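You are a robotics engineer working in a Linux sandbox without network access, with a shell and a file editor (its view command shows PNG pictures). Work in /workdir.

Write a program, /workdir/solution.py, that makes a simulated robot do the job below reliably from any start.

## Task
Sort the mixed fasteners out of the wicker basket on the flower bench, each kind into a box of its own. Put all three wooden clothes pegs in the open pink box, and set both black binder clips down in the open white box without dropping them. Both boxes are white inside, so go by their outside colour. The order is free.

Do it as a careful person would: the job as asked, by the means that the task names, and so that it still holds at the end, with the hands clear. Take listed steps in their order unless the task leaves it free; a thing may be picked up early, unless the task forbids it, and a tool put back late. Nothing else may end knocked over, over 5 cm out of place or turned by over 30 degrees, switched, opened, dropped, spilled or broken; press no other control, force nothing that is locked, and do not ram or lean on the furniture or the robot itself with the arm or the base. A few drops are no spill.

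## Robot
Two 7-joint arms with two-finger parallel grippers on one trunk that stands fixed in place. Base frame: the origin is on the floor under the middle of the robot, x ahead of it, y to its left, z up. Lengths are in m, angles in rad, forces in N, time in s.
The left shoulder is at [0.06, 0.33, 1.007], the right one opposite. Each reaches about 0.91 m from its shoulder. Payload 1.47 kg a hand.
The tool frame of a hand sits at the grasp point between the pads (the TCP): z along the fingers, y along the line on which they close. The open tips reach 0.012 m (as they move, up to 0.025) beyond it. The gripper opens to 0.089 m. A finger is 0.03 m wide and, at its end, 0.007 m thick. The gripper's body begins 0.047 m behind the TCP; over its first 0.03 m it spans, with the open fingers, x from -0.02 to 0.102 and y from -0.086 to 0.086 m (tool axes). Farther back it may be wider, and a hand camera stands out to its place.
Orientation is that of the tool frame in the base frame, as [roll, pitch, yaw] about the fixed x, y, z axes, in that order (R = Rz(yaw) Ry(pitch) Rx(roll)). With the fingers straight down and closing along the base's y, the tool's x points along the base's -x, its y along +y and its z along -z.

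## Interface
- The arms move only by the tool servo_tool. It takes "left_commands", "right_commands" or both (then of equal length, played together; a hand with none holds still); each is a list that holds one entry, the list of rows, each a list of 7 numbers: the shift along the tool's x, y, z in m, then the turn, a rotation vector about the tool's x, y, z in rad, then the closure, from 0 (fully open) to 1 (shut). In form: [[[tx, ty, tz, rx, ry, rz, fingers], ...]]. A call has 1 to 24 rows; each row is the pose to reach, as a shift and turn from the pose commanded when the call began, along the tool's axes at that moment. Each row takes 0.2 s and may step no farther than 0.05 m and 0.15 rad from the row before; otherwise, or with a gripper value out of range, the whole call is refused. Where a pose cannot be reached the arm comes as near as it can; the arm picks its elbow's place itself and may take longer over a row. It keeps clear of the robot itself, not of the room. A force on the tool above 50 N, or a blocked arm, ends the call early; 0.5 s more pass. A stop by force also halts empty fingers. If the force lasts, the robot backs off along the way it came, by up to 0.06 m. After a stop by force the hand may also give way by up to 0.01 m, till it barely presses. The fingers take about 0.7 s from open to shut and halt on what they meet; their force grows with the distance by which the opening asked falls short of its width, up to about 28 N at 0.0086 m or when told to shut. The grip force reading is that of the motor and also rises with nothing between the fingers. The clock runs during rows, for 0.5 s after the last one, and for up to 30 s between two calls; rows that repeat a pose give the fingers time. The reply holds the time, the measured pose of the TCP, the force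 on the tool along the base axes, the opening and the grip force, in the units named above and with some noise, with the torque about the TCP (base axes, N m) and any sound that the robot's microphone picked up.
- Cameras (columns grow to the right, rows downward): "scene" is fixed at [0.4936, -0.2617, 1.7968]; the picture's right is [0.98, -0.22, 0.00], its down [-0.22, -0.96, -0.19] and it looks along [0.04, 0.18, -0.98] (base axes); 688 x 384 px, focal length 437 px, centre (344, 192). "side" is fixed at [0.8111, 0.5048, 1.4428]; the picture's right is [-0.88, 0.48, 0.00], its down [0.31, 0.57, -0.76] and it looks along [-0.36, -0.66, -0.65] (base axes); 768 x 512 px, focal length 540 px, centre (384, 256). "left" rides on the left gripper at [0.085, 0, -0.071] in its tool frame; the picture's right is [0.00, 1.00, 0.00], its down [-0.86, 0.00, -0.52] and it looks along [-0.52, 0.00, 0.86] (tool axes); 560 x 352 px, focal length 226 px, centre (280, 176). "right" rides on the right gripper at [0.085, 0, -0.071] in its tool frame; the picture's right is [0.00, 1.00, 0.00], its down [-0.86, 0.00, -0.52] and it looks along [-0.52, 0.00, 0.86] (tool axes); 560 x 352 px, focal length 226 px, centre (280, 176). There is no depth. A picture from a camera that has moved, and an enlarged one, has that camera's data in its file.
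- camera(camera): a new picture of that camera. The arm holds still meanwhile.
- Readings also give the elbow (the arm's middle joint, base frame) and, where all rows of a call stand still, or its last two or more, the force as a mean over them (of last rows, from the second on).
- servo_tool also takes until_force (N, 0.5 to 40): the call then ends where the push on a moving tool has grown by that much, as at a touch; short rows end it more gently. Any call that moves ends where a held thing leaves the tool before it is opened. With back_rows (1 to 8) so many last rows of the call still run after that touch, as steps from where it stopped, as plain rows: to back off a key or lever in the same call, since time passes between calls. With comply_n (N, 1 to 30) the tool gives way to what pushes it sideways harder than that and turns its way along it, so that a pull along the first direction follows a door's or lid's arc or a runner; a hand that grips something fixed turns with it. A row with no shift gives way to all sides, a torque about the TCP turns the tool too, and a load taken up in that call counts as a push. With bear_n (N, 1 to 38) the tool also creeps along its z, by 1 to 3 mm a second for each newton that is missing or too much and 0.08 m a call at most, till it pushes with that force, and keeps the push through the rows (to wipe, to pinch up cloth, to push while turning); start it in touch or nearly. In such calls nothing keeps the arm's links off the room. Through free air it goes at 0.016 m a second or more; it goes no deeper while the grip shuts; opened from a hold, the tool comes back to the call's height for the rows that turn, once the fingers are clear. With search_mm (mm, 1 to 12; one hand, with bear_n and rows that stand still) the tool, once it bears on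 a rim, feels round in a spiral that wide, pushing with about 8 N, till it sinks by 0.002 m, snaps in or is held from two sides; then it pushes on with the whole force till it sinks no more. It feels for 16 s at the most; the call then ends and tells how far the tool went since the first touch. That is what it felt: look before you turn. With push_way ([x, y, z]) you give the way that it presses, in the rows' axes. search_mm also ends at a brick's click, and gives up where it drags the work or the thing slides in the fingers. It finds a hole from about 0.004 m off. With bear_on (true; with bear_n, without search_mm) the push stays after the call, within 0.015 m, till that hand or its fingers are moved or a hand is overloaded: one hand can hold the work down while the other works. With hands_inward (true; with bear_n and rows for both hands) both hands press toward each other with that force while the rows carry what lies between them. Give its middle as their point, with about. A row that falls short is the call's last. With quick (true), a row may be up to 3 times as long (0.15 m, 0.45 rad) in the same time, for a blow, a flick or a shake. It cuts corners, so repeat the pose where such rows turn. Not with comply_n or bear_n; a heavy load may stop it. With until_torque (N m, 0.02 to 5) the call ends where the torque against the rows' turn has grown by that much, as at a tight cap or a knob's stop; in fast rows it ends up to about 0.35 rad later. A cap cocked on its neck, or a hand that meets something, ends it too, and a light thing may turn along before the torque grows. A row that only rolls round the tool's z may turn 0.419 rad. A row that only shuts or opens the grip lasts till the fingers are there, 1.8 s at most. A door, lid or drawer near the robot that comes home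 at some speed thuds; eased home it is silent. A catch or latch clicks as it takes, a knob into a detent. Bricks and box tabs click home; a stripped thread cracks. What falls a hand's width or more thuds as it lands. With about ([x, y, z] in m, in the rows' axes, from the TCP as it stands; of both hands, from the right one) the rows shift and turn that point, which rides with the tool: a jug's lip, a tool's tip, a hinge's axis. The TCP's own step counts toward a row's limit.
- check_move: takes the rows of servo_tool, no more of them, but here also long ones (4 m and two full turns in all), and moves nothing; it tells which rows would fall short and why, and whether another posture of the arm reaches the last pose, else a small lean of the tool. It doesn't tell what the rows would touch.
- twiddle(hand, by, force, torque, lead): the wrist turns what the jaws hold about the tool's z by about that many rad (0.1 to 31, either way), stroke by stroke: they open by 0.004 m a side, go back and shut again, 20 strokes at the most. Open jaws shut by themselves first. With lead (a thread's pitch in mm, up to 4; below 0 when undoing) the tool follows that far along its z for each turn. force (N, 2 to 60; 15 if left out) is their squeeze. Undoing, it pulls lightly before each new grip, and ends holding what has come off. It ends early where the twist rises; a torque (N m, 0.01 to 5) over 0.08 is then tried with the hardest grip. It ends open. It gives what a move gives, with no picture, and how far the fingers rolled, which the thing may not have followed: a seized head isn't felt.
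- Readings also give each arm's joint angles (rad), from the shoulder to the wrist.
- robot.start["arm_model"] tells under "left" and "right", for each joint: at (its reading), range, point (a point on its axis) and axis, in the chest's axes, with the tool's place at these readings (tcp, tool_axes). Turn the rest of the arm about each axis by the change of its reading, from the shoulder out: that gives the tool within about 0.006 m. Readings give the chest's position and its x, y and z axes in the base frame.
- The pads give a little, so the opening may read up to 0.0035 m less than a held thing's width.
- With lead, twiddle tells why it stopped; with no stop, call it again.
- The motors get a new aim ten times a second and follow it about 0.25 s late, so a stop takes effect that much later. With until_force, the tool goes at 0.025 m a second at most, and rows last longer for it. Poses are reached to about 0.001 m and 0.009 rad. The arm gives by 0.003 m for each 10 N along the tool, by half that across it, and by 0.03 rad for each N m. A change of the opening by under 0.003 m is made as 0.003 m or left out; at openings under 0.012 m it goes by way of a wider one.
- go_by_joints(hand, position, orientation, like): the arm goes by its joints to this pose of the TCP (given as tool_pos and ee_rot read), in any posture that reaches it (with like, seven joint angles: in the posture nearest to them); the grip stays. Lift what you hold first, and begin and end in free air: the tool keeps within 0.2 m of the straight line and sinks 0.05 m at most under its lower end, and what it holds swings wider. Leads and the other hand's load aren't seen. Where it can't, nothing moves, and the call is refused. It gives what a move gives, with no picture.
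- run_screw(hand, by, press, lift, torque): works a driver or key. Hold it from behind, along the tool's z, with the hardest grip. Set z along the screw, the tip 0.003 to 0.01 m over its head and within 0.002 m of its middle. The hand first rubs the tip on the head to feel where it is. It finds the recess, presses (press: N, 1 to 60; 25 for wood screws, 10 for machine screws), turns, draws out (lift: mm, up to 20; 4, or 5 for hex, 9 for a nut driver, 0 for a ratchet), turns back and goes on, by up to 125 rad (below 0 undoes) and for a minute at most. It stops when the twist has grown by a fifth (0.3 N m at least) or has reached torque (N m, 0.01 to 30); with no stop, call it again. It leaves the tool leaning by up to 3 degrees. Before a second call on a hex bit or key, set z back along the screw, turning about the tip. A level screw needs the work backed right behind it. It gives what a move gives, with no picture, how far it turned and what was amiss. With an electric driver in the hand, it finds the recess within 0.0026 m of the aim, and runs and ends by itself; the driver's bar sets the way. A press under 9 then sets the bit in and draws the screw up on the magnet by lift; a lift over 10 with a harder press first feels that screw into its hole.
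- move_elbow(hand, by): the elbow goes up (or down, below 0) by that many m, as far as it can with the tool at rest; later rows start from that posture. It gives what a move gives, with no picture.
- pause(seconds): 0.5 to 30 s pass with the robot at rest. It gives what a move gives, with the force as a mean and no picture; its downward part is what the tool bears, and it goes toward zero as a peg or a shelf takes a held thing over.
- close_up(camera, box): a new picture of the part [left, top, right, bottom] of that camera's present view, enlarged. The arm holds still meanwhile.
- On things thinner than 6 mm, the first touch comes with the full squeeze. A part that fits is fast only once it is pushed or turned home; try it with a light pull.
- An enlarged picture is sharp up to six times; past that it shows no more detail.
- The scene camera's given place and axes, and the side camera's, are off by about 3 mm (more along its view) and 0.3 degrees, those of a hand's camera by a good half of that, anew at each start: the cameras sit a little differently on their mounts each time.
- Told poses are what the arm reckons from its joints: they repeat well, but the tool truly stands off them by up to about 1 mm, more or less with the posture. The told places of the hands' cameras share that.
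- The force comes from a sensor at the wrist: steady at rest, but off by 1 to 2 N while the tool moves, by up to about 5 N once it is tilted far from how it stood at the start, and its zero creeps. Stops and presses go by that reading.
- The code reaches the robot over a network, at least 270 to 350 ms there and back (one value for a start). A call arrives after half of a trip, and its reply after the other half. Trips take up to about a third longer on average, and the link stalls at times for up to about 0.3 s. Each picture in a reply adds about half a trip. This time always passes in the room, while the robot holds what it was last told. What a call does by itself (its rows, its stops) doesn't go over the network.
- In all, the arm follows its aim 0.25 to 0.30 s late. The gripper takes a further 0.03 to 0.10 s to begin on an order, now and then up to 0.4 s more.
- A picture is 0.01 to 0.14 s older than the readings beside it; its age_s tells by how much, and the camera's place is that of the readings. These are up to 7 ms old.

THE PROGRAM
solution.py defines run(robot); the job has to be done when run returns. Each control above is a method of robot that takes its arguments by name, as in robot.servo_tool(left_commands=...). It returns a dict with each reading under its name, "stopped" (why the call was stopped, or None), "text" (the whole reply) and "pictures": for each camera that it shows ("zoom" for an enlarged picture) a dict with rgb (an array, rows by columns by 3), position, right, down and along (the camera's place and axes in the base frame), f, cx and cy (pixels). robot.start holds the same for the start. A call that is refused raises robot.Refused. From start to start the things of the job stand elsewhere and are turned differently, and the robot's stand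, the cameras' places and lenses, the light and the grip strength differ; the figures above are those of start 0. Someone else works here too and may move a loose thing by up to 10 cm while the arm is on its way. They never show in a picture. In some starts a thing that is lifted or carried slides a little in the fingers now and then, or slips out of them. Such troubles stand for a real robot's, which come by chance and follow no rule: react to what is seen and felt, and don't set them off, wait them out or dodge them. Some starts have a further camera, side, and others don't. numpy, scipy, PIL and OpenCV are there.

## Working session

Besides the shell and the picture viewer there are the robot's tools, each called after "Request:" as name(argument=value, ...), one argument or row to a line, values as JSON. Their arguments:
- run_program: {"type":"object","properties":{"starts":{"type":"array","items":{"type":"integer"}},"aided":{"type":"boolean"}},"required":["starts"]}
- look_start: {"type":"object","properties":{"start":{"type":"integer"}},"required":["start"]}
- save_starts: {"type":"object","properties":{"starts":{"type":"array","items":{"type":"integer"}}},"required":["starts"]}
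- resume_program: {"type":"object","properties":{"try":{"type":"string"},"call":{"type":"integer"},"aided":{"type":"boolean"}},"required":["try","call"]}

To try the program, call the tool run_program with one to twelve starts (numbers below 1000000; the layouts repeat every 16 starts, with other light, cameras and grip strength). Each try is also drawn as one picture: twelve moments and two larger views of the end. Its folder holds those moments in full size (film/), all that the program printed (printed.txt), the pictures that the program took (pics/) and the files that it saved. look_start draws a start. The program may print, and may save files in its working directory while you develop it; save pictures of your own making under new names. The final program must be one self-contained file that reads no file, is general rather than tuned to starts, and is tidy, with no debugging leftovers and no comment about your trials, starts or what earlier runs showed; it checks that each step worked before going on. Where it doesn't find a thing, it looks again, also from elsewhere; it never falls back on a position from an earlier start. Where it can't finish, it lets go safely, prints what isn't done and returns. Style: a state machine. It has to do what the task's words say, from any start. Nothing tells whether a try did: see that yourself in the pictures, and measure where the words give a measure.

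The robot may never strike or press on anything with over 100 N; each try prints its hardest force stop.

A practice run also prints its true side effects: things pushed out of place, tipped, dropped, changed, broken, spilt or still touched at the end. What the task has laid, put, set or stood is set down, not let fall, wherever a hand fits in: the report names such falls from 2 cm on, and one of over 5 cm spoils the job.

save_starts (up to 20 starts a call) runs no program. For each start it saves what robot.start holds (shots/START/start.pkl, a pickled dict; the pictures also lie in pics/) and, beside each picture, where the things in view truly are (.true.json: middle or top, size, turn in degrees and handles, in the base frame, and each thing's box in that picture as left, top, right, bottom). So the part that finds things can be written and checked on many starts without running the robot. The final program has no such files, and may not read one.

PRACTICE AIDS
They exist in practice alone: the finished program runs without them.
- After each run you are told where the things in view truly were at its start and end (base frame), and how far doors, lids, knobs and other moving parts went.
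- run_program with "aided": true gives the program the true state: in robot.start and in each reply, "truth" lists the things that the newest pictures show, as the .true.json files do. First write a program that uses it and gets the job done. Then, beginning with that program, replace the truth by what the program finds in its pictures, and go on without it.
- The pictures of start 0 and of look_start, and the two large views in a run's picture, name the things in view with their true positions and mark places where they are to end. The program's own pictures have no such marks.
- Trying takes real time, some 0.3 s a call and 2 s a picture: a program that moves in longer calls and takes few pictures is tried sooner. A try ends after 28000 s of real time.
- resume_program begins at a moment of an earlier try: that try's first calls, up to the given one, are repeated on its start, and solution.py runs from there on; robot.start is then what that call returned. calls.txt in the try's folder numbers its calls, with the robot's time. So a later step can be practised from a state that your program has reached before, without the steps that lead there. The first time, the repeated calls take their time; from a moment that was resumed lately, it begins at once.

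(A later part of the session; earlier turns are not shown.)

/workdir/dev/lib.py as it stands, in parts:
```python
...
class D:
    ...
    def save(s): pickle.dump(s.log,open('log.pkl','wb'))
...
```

View /workdir/runs/026_start4606/film.png

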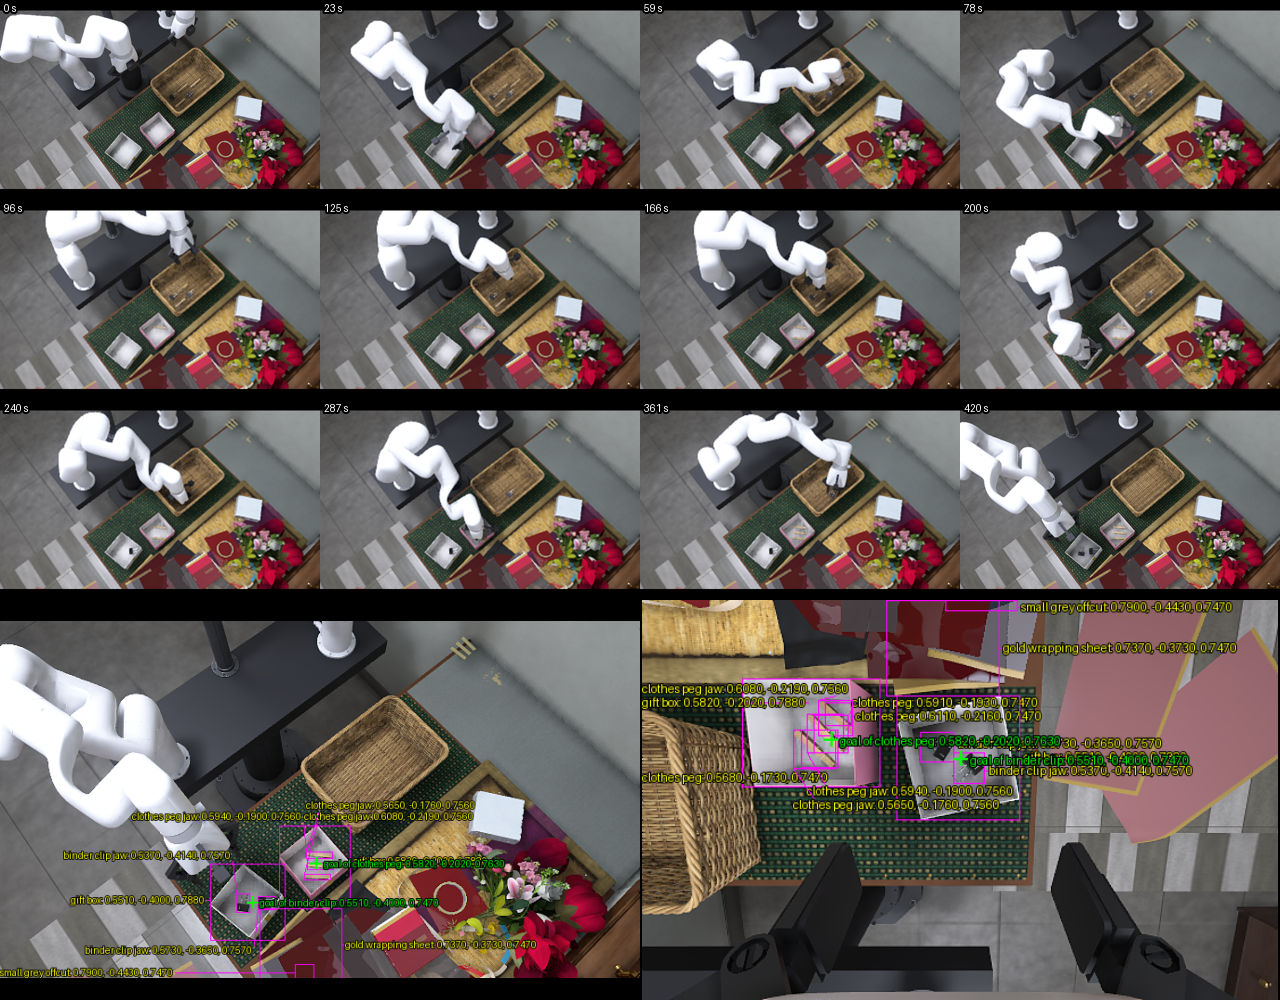

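View /workdir/runs/026_start4909/film.png

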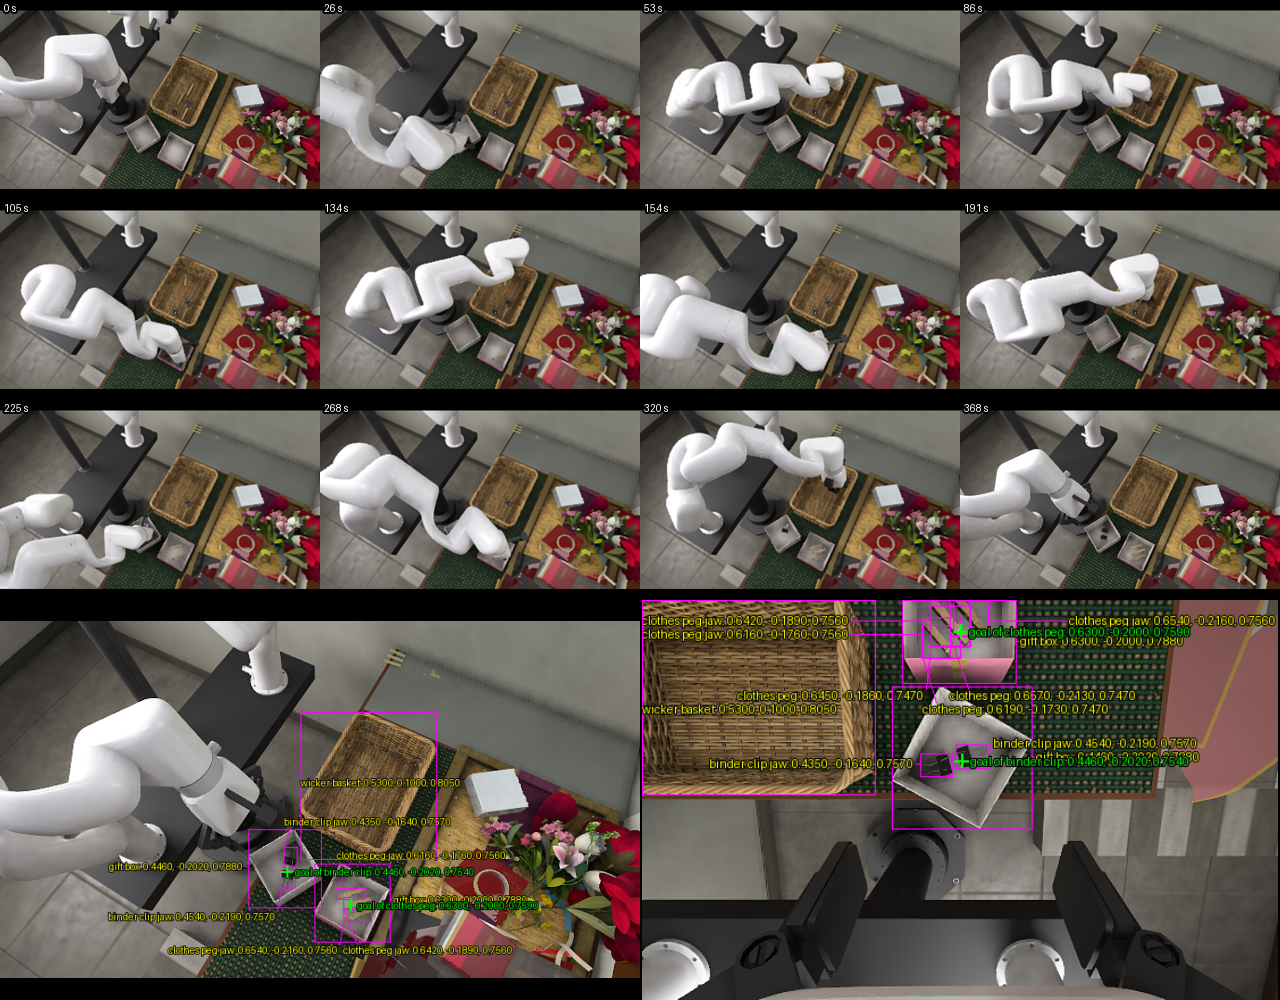

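```bash
cd /workdir && cmp solution.py runs/026_start4606/solution.py && echo same; cut -c1-150 runs/026_start4606/calls.txt
```

```text
same
1 2.1 s go_by_joints
2 7.9 s servo_tool
3 10.0 s servo_tool
4 10.3 s camera
5 16.1 s servo_tool
6 16.5 s camera
7 23.2 s servo_tool
8 23.6 s camera
9 29.6 s servo_tool
10 30.7 s servo_tool
11 31.1 s camera
12 36.4 s servo_tool
13 36.8 s camera
14 37.4 s close_up
15 48.1 s servo_tool
16 48.5 s camera
17 49.0 s close_up
18 52.1 s servo_tool
19 58.5 s servo_tool
20 61.3 s servo_tool
21 63.0 s servo_tool
22 65.3 s servo_tool
23 69.0 s servo_tool
24 69.4 s camera
25 70.7 s servo_tool
26 78.0 s servo_tool
27 81.9 s servo_tool
28 82.3 s camera
29 84.0 s servo_tool
30 86.7 s servo_tool
31 88.5 s servo_tool
32 88.9 s camera
33 89.5 s close_up
34 95.8 s servo_tool
35 96.2 s camera
36 96.7 s close_up
37 106.9 s servo_tool
38 107.3 s camera
39 107.8 s close_up
40 111.6 s servo_tool
41 118.0 s servo_tool
42 120.7 s servo_tool
43 122.5 s servo_tool
44 124.8 s servo_tool
45 128.2 s servo_tool
46 128.6 s camera
47 129.9 s servo_tool
48 137.1 s servo_tool
49 141.5 s servo_tool
50 141.8 s camera
51 143.5 s servo_tool
52 146.2 s servo_tool
53 148.1 s servo_tool
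54 148.6 s camera
55 149.2 s close_up
56 154.7 s servo_tool
57 155.1 s camera
58 155.7 s close_up
59 166.3 s servo_tool
60 166.8 s camera
61 167.3 s close_up
62 170.3 s servo_tool
63 176.9 s servo_tool
64 179.6 s servo_tool
65 181.3 s servo_tool
66 183.9 s servo_tool
67 187.8 s servo_tool
68 188.2 s camera
69 189.5 s servo_tool
70 197.0 s servo_tool
71 200.2 s servo_tool
72 200.6 s camera
73 202.4 s servo_tool
74 205.2 s servo_tool
75 206.8 s servo_tool
76 207.2 s camera
77 207.8 s close_up
78 214.6 s servo_tool
79 215.0 s camera
80 215.6 s close_up
81 226.4 s servo_tool
82 226.8 s camera
83 227.4 s close_up
84 230.5 s servo_tool
85 236.9 s servo_tool
86 239.5 s servo_tool
87 241.1 s servo_tool
88 243.8 s servo_tool
89 247.9 s servo_tool
90 248.2 s camera
91 248.8 s close_up
92 257.1 s servo_tool
93 257.6 s camera
94 258.2 s close_up
95 261.1 s servo_tool
96 267.7 s servo_tool
97 270.5 s servo_tool
98 272.0 s servo_tool
99 274.3 s servo_tool
100 278.2 s servo_tool
101 278.6 s camera
102 280.0 s servo_tool
103 287.0 s servo_tool
104 290.7 s servo_tool
105 291.1 s camera
106 292.8 s servo_tool
107 295.5 s servo_tool
108 297.0 s servo_tool
109 297.4 s camera
110 298.1 s close_up
111 303.8 s servo_tool
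112 304.1 s camera
113 304.7 s close_up
114 314.7 s servo_tool
115 315.1 s camera
116 315.7 s close_up
117 318.6 s servo_tool
118 324.9 s servo_tool
119 327.4 s servo_tool
120 329.4 s servo_tool
121 331.3 s pause
122 332.6 s servo_tool
123 334.5 s pause
124 336.9 s servo_tool
125 341.2 s servo_tool
126 341.5 s camera
127 342.1 s close_up
128 350.4 s servo_tool
129 350.8 s camera
130 351.4 s close_up
131 354.7 s servo_tool
132 361.1 s servo_tool
133 363.8 s servo_tool
134 365.9 s servo_tool
135 368.4 s servo_tool
136 373.2 s servo_tool
137 373.7 s camera
138 375.0 s servo_tool
139 382.1 s servo_tool
140 386.2 s servo_tool
141 386.6 s camera
142 388.2 s servo_tool
143 391.0 s servo_tool
144 392.9 s servo_tool
145 393.3 s camera
146 393.8 s close_up
147 400.0 s servo_tool
148 400.4 s camera
149 401.0 s close_up
150 409.8 s servo_tool
151 410.2 s camera
152 410.7 s close_up
153 415.1 s servo_tool
154 415.6 s camera
155 416.1 s close_up
156 419.5 s servo_tool
```

```bash
cd /workdir && ls runs/026_start4606/pics | grep png | tr '\n' ' '; echo; ls runs/026_start4909/pics | grep png | tr '\n' ' '; echo; cut -c1-60 runs/026_start4909/calls.txt | tr '\n' ';'; echo; sed -n 1130,1388p solution.py
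```

```text
000_left.png 000_right.png 000_scene.png 000_side.png 005_right.png 008_right.png 011_right.png 015_right.png 018_right.png 019_zoom.png 022_right.png 023_zoom.png 032_right.png 038_right.png 043_right.png 044_zoom.png 048_right.png 049_zoom.png 052_right.png 053_zoom.png 062_right.png 067_right.png 072_right.png 073_zoom.png 076_right.png 077_zoom.png 080_right.png 081_zoom.png 090_right.png 095_right.png 099_right.png 100_zoom.png 103_right.png 104_zoom.png 107_right.png 108_zoom.png 116_right.png 117_zoom.png 120_right.png 121_zoom.png 129_right.png 134_right.png 138_right.png 139_zoom.png 142_right.png 143_zoom.png 145_right.png 146_zoom.png 157_right.png 158_zoom.png 161_right.png 162_zoom.png 170_right.png 175_right.png 179_right.png 180_zoom.png 182_right.png 183_zoom.png 186_right.png 187_zoom.png 189_right.png 190_zoom.png 
000_left.png 000_right.png 000_scene.png 000_side.png 005_right.png 008_right.png 010_right.png 014_right.png 017_right.png 018_zoom.png 021_right.png 022_zoom.png 031_right.png 032_zoom.png 035_right.png 036_zoom.png 045_right.png 051_right.png 056_right.png 057_zoom.png 060_right.png 061_zoom.png 064_right.png 065_zoom.png 074_right.png 079_right.png 084_right.png 085_zoom.png 087_right.png 088_zoom.png 091_right.png 092_zoom.png 100_right.png 105_right.png 110_right.png 111_zoom.png 113_right.png 114_zoom.png 117_right.png 118_zoom.png 127_right.png 131_right.png 136_right.png 137_zoom.png 139_right.png 140_zoom.png 143_right.png 144_zoom.png 153_right.png 158_right.png 162_right.png 163_zoom.png 165_right.png 166_zoom.png 169_right.png 170_zoom.png 172_right.png 173_zoom.png 
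1 2.3 s go_by_joints;2 8.0 s servo_tool;3 9.8 s servo_tool;4 10.1 s camera;5 16.1 s servo_tool;6 16.4 s camera;7 19.6 s servo_tool;8 19.9 s camera;9 25.9 s servo_tool;10 27.0 s servo_tool;11 27.3 s camera;12 31.4 s servo_tool;13 31.7 s camera;14 32.2 s close_up;15 43.0 s servo_tool;16 43.3 s camera;17 43.8 s close_up;18 46.8 s servo_tool;19 53.2 s servo_tool;20 55.8 s servo_tool;21 57.3 s servo_tool;22 59.9 s servo_tool;23 63.6 s servo_tool;24 63.9 s camera;25 64.4 s close_up;26 75.6 s servo_tool;27 75.9 s camera;28 76.4 s close_up;29 79.4 s servo_tool;30 85.8 s servo_tool;31 88.4 s servo_tool;32 90.1 s servo_tool;33 92.4 s servo_tool;34 95.4 s servo_tool;35 95.7 s camera;36 97.5 s servo_tool;37 104.7 s servo_tool;38 108.9 s servo_tool;39 109.2 s camera;40 110.8 s servo_tool;41 113.4 s servo_tool;42 115.2 s servo_tool;43 115.5 s camera;44 116.0 s close_up;45 122.0 s servo_tool;46 122.3 s camera;47 122.8 s close_up;48 134.0 s servo_tool;49 134.3 s camera;50 134.7 s close_up;51 137.5 s servo_tool;52 143.8 s servo_tool;53 146.5 s servo_tool;54 148.1 s servo_tool;55 150.3 s servo_tool;56 154.5 s servo_tool;57 154.8 s camera;58 156.0 s servo_tool;59 163.0 s servo_tool;60 166.8 s servo_tool;61 167.1 s camera;62 168.7 s servo_tool;63 171.4 s servo_tool;64 173.4 s servo_tool;65 173.7 s camera;66 174.1 s close_up;67 179.8 s servo_tool;68 180.0 s camera;69 180.5 s close_up;70 190.7 s servo_tool;71 190.9 s camera;72 191.4 s close_up;73 194.3 s servo_tool;74 200.8 s servo_tool;75 203.5 s servo_tool;76 204.9 s servo_tool;77 207.5 s servo_tool;78 210.8 s servo_tool;79 211.1 s camera;80 212.4 s servo_tool;81 219.7 s servo_tool;82 223.1 s servo_tool;83 223.4 s camera;84 225.0 s servo_tool;85 227.6 s servo_tool;86 229.1 s servo_tool;87 229.4 s camera;88 229.8 s close_up;89 236.2 s servo_tool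;90 236.5 s camera;91 237.0 s close_up;92 248.3 s servo_tool;93 248.6 s camera;94 249.1 s close_up;95 252.2 s servo_tool;96 258.5 s servo_tool;97 260.9 s servo_tool;98 262.6 s servo_tool;99 264.8 s servo_tool;100 267.7 s servo_tool;101 268.0 s camera;102 269.2 s servo_tool;103 276.3 s servo_tool;104 280.2 s servo_tool;105 280.5 s camera;106 282.1 s servo_tool;107 284.9 s servo_tool;108 286.5 s servo_tool;109 286.8 s camera;110 287.2 s close_up;111 292.7 s servo_tool;112 293.0 s camera;113 293.5 s close_up;114 303.4 s servo_tool;115 303.7 s camera;116 304.2 s close_up;117 307.0 s servo_tool;118 313.3 s servo_tool;119 315.7 s servo_tool;120 317.4 s servo_tool;121 319.6 s servo_tool;122 325.5 s servo_tool;123 326.8 s servo_tool;124 327.1 s camera;125 328.3 s servo_tool;126 335.5 s servo_tool;127 338.8 s servo_tool;128 339.1 s camera;129 340.7 s servo_tool;130 343.3 s servo_tool;131 344.8 s servo_tool;132 345.1 s camera;133 345.5 s close_up;134 350.4 s servo_tool;135 350.7 s camera;136 351.1 s close_up;137 359.6 s servo_tool;138 359.8 s camera;139 360.3 s close_up;140 364.3 s servo_tool;141 364.6 s camera;142 365.1 s close_up;143 368.2 s servo_tool;
        self.items = self.others(old)
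        for new in find_items(view, old, half, old.floor, old.where, strictness=0.85):
            if new.kind.box == old.kind.box and np.linalg.norm(new.xy - old.xy) < 0.012:
                self.item = new
                self.items.append(new)
                return True
        return False

    def try_again(self):
        """Note a failure at the chosen item, and come up with empty fingers."""
        self.failed.append(self.item)
        if self.holding():
            self.arm.grip(self.arm.width + RELEASE)
        self.arm.rise()
        if self.item.where in WANTED:
            self.unchecked.append(self.item.where)
        if self.item.where == "bench":
            self.last_seen, self.searched = self.item.xy, []
        return State.CHECK

    def lost(self):
        """The item has left the fingers, and may have fallen anywhere near."""
        print(f"The {self.item.kind.name} slipped out.")
        self.last_seen, self.searched, self.unchecked = self.arm.pose.p[:2], [], list(WANTED)
        self.arm.rise()
        return State.CHECK

    def put_back(self):
        """Return the item to the basket, to look at its box again with an empty hand."""
        self.unchecked.append(self.destination)
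        self.destination = "basket"
        return State.CARRY

    # ------------------------------------------------------------ states

    def park(self):
        """Take the left arm out of the right one's way."""
        try:
            at = self.robot.go_by_joints(**LEFT_ARM_PARKED)["left_tool_pos"]
            if np.allclose(at, LEFT_ARM_PARKED["position"], atol=0.05):
                return State.SURVEY
        except self.robot.Refused:
            pass
        if self.visits[State.PARK] > 2:
            return State.SURVEY
        left = Arm(self.robot, "left", self.robot.pause(seconds=0.5))
        left.move(left.pose.shifted((-0.02, 0.03, 0.02)))
        return State.PARK

    def survey(self):
        """Find the basket, and tell the boxes apart by their outer walls."""
        found = {}
        self.arm.opening = FULL_OPENING
        for place in np.roll(SURVEY_PLACES, 1 - self.visits[State.SURVEY], axis=0):
            self.camera.go_to(place, pitch=rad(31))
            view = self.camera.look()
            for basket in find_containers(view, BASKET):
                found.setdefault("basket", basket)
            boxes = find_containers(view, BOX) if found else []
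            for box in boxes:
                if len(found) < 3 and all(apart(box, known) for known in found.values()):
                    neighbours = [b for b in (*found.values(), *boxes) if apart(box, b)]
                    if colour := self.colour_of(box, neighbours, view):
                        found.setdefault(colour, box)
            if len(found) == 3:
                self.bins, self.items = found, []
                self.unchecked = list(WANTED) if self.visits[State.CHOOSE] else []
                return State.CHECK if self.camera.error.any() else State.CALIBRATE
        print("Not found:", ", ".join(sorted({"basket", *WANTED} - set(found))))
        return State.SURVEY if self.visits[State.SURVEY] < 2 else State.FINISH

    def calibrate(self):
        """See the white box from opposite sides: the two fits differ by twice the camera's
        offset, the rim's size tells its height, and the inside tells the colour of white."""
        fits = []
        for side in (-1, 1):
            box = self.bins["white"]
            self.camera.go_to(box.world((0, 0), 1.06), azimuth(box.xy) + side * np.pi / 2)
            view = self.camera.look()
            fits.append(self.refit("white", view))
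            if not fits[-1]:
                return State.SURVEY
        first, second = fits
        too_large = (first.excess + second.excess) / 2 / rim_outline(BOX)[0][0]
        error = np.array([*(first.bin.xy - second.bin.xy) / 2,
                          -too_large * (view.position[2] - BOX.rim)])
        if np.linalg.norm(error[:2]) > 0.006:
            return State.CALIBRATE if self.visits[State.CALIBRATE] < 3 else State.CHECK
        white = colour_inside(view, second.bin)
        self.camera.error, self.camera.cast = error @ self.arm.pose.R, white / white.mean()
        return State.CHECK

    def check(self):
        """See what lies in the boxes whose contents may have changed."""
        while self.unchecked:
            if not self.look_into(self.unchecked.pop()):
                return State.SURVEY
        return State.INSPECT

    def inspect(self):
        return State.CHOOSE if self.look_into("basket") else State.SURVEY

    def choose(self):
        """Take the easiest item next; one that is awkward to reach is dragged free first."""
        plans = [(item, *plan_grasp(item, self.bins.values(), self.others(item)))
                 for item in self.to_do()]
        if not plans:
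            return State.COUNT
        self.item, self.plan, cost = min(
            plans, key=lambda p: min(p[2], 20) + 4 * self.failures(p[0]))
        drag_first = self.failures(self.item) in ((0, 2) if cost > AWKWARD else (2,))
        return State.DRAG if self.plan is None or drag_first else State.APPROACH

    def approach(self):
        self.arm.opening = self.plan.opening
        if self.arm.travel(self.plan.entry.at_height(CARRY_Z)) and self.look_again_at_item():
            self.plan, _ = plan_grasp(self.item, self.bins.values(), self.others(self.item),
                                      self.plan.pose.yaw)
            if self.plan:
                return State.GRASP
        return self.try_again()

    def grasp(self):
        arm, plan = self.arm, self.plan
        arm.opening = plan.opening
        if (arm.move(plan.entry.at_height(CARRY_Z))
                and arm.move(plan.entry.shifted((0, 0, 0.01)), until_force=5)):
            arm.move(plan.entry, plan.pose, step=0.004, until_force=4)
        if np.linalg.norm(arm.pose.p - plan.pose.p) > 0.004:
            return self.try_again()
        arm.grip(0.0)
        self.items = self.others(self.item)
        if abs(arm.width - self.item.kind.width) > (0.003 if self.item.kind is CLIP else 0.006):
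            return self.try_again()
        arm.move(plan.entry, plan.entry.at_height(CARRY_Z), step=0.025)
        self.destination, self.refusals = self.item.kind.box, 0
        return State.CARRY if self.holding() else self.lost()

    def drag(self):
        """Press lightly on the item with a fingertip, and draw it into the open."""
        arm = self.arm
        self.camera.go_to(self.item.world((0, 0), 1.06), azimuth(self.item.xy))
        if not self.look_again_at_item():
            return self.try_again()
        item, view, bins = self.item, self.camera.look(), self.bins.values()
        by = way_into_the_open(item, bins, self.others(item), lambda xy: (
            item.where != "bench" or on_runner(view, Placed(xy, np.pi / 2))))
        plan = None if by is None else plan_drag(item, by, bins, self.others(item))
        if plan:
            pose, arm.opening = plan.pose, max(plan.opening, 0.001)
            if (arm.travel(pose.at_height(CARRY_Z))
                    and arm.move(pose.shifted((0, 0, 0.014)), until_force=5)
                    and not arm.move(pose.shifted((0, 0, -0.010)), step=0.001, until_force=2.5)):
                arm.move(arm.pose.shifted(by), step=0.003, bear_n=3, push_way=[*-pose.R[2]])
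                if item.where == "bench":
                    item.xy = item.xy + by[:2]
        return self.try_again()

    def carry(self):
        """Bring the item over its destination, and aim by a picture taken there."""
        arm, name = self.arm, self.destination
        settled, yaw = False, None
        for _ in range(5):
            into, inside = self.bins[name], self.inside(name)
            self.target = plan_set_down(self.plan, into, self.bins.values(), inside,
                                        len(inside) + 1 < WANTED.get(name, 0), yaw)
            if self.target is None:
                break
            arrived = arm.travel(self.target.at_height(CARRY_Z))
            if not self.holding():
                return self.lost()
            if settled and arrived:
                return State.LOWER
            if not self.find_while_holding(name):
                break
            settled = np.linalg.norm(self.bins[name].xy - into.xy) < 0.015
            yaw = self.target.yaw if settled else None
        if not self.holding():
            return self.lost()
        return State.FINISH if name == "basket" else self.put_back()

    def find_while_holding(self, name):
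        for higher in (None, 0.06, 0.14):
            if higher:
                self.stand_over(name, higher=higher)
            held = self.arm.pose.carry(self.plan.held_points())
            if self.refit(name, self.camera.look([held])):
                return True
        return False

    def lower(self):
        """Go down till the item rests on the floor. If something else stops the hand, aim
        again; after that, put the item back to take it afresh."""
        arm, into = self.arm, self.bins[self.destination]
        if arm.move(self.target.shifted((0, 0, 0.010)), until_force=4):
            arm.move(self.target.shifted((0, 0, -0.009)), step=0.001, until_force=3)
        if not self.holding():
            return self.lost()
        is_down = arm.pose.p[2] - self.target.p[2] < (0.022 if self.refusals else 0.012)
        if is_down and (into.shape is BASKET or over_white_floor(self.camera.look(), into)):
            return State.RELEASE
        self.refusals += 1
        if self.refusals == 2 and into.shape is BOX:
            return self.put_back()
        return State.CARRY if self.refusals < 5 else State.FINISH

    def release(self):
        self.arm.grip(self.arm.width + RELEASE)
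        self.arm.rise()
        self.searched = []
        if self.destination in WANTED:
            self.unchecked.append(self.destination)
        return State.CHECK

    def count(self):
        """With nothing left to fetch, count what is in both boxes."""
        if not all(self.look_into(name) for name in WANTED):
            return State.SURVEY
        if self.to_do():
            return State.CHOOSE
        return State.SEARCH if self.missing() else State.FINISH

    def search(self):
        """Look for what is missing: over the bench, then in the containers from aside."""
        self.arm.opening = FULL_OPENING
        for place in sorted(SEARCH_PLACES, key=lambda p: np.linalg.norm(p - self.last_seen)):
            in_basket = self.bins["basket"].beyond_rim(np.array(place)) < -0.03
            if place not in self.searched and not in_basket:
                self.searched.append(place)
                self.look_on_bench(np.array(place))
                if self.to_do():
                    return State.CHOOSE
        for name, side in itertools.product(self.bins, (-0.4, 0.4)):
            if (name, side) not in self.searched:
                self.searched.append((name, side))
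                if not self.look_into(name, side * np.array(self.bins[name].shape.half_floor)):
                    return State.SURVEY
                if self.to_do() or not self.missing():
                    return State.CHOOSE
        return State.FINISH

    def finish(self):
        arm = self.arm
        if self.holding():
            arm.move(arm.pose.at_height(BENCH + 0.02), until_force=3)
            arm.grip(arm.width + RELEASE)
        arm.rise()
        arm.opening = FULL_OPENING
        arm.move(arm.pose.at_height(max(arm.pose.p[2], CARRY_Z + 0.12)))
        for name, number in self.missing().items():
            kind = PEG if name == PEG.box else CLIP
            print(f"Not done: {number} {kind.name}(s) not seen in the {name} box.")
        if not self.missing():
            print("Done: three pegs are in the pink box and two clips in the white one.")
        return State.DONE


def run(robot):
    Job(robot).run()
```

```bash
cd /workdir && grep -n "def grip" -A22 solution.py; grep -n "def holding" -A6 solution.py; python - <<'E'
from PIL import Image, ImageDraw
sets=[("4606",["104_zoom","108_zoom","117_zoom","121_zoom"]),("4606",["143_zoom","146_zoom","158_zoom","162_zoom"]),("4909",["018_zoom","022_zoom","032_zoom","036_zoom"])]
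W,H=420,300
im=Image.new("RGB",(4*W,3*H))
d=ImageDraw.Draw(im)
for r,(s,ns) in enumerate(sets):
    for c,n in enumerate(ns):
        p=Image.open(f"runs/026_start{s}/pics/{n}.png").convert("RGB"); p.thumbnail((W,H))
        im.paste(p,(c*W,r*H)); d.text((c*W+3,r*H+3),f"{s} {n}",fill=(255,255,0))
im.save("/tmp/retries.png")
E
```

```text
898:    def grip(self, opening):
899-        self.opening = opening
900-        return self.play([self.pose] * 2)
901-
902-    def move(self, *goals, step=0.04, **options):
903-        """Go through the goals on straight lines; False if it was stopped or fell short."""
904-        goals, end = list(goals), goals[-1]
905-        for _ in range(12):
906-            last, path = self.pose, []
907-            while goals and len(path) < 24:
908-                path += between(last, goals[0], step)
909-                if len(path) <= 24:
910-                    last = goals.pop(0)
911-            if not self.play(path[:24], **options):
912-                return False
913-            if not goals:
914-                break
915-        return (np.linalg.norm(self.pose.p - end.p) < 0.004
916-                and np.abs(self.pose.angles - end.angles).max() < 0.05)
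917-
918-    def rise(self):
919-        """Straight up to where the hand is free to travel."""
920-        for _ in range(2):
1039:    def holding(self):
1040-        return self.arm.opening == 0 and self.arm.width > 0.004
1041-
1042-    def inside(self, name):
1043-        return [i for i in self.items if i.where == name]
1044-
1045-    def others(self, item):
```

View /tmp/retries.png

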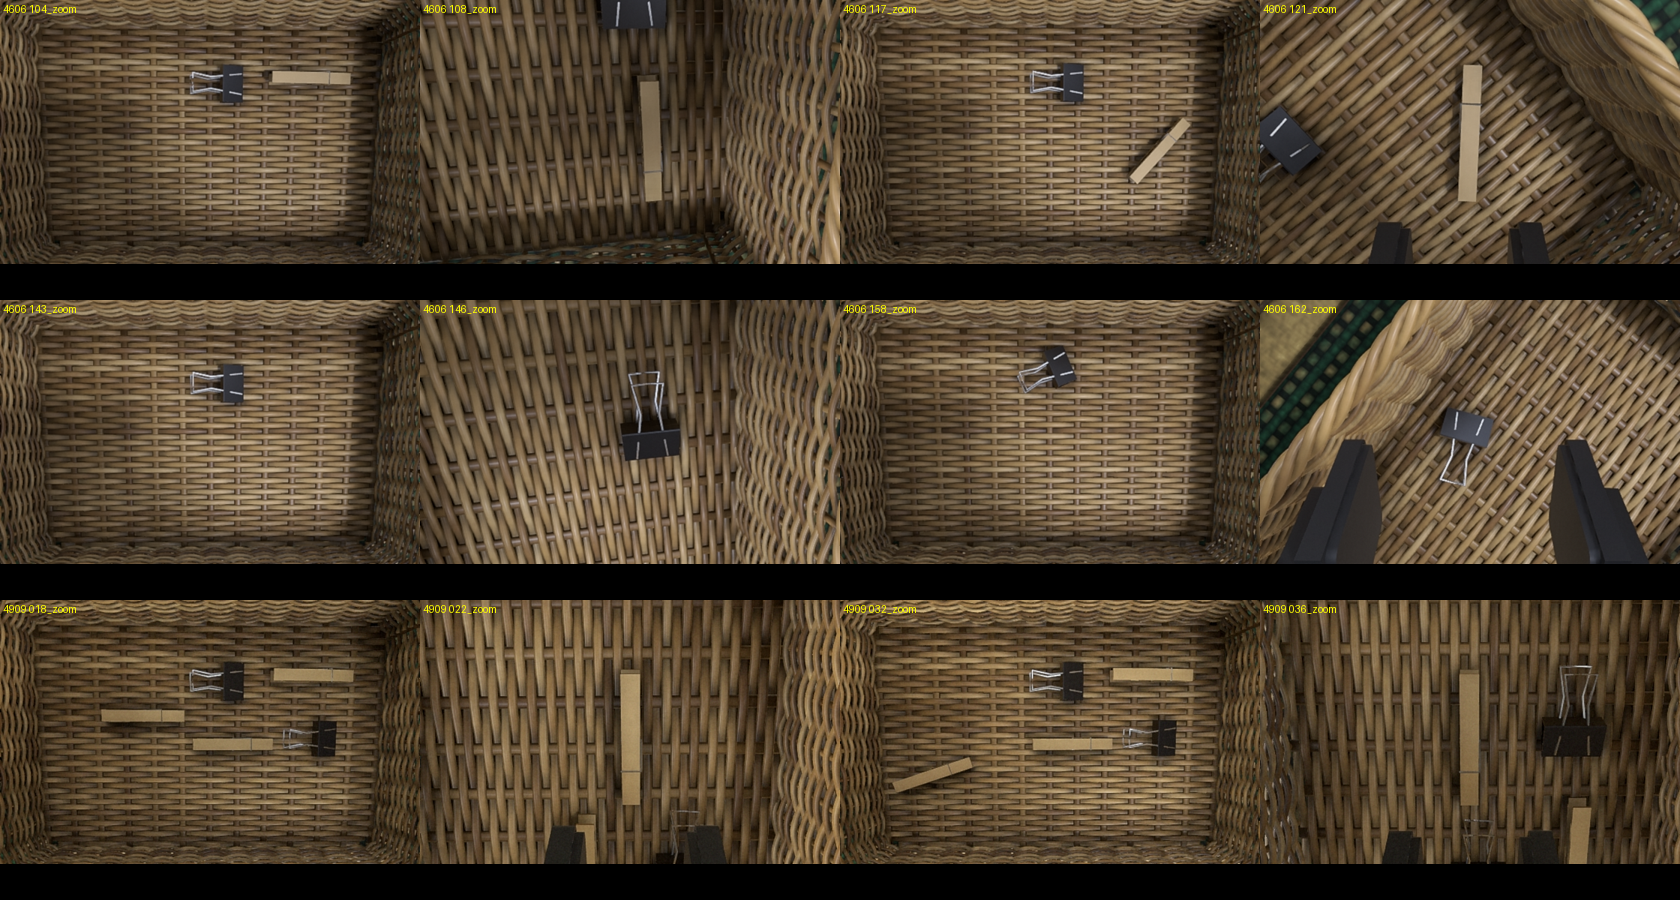

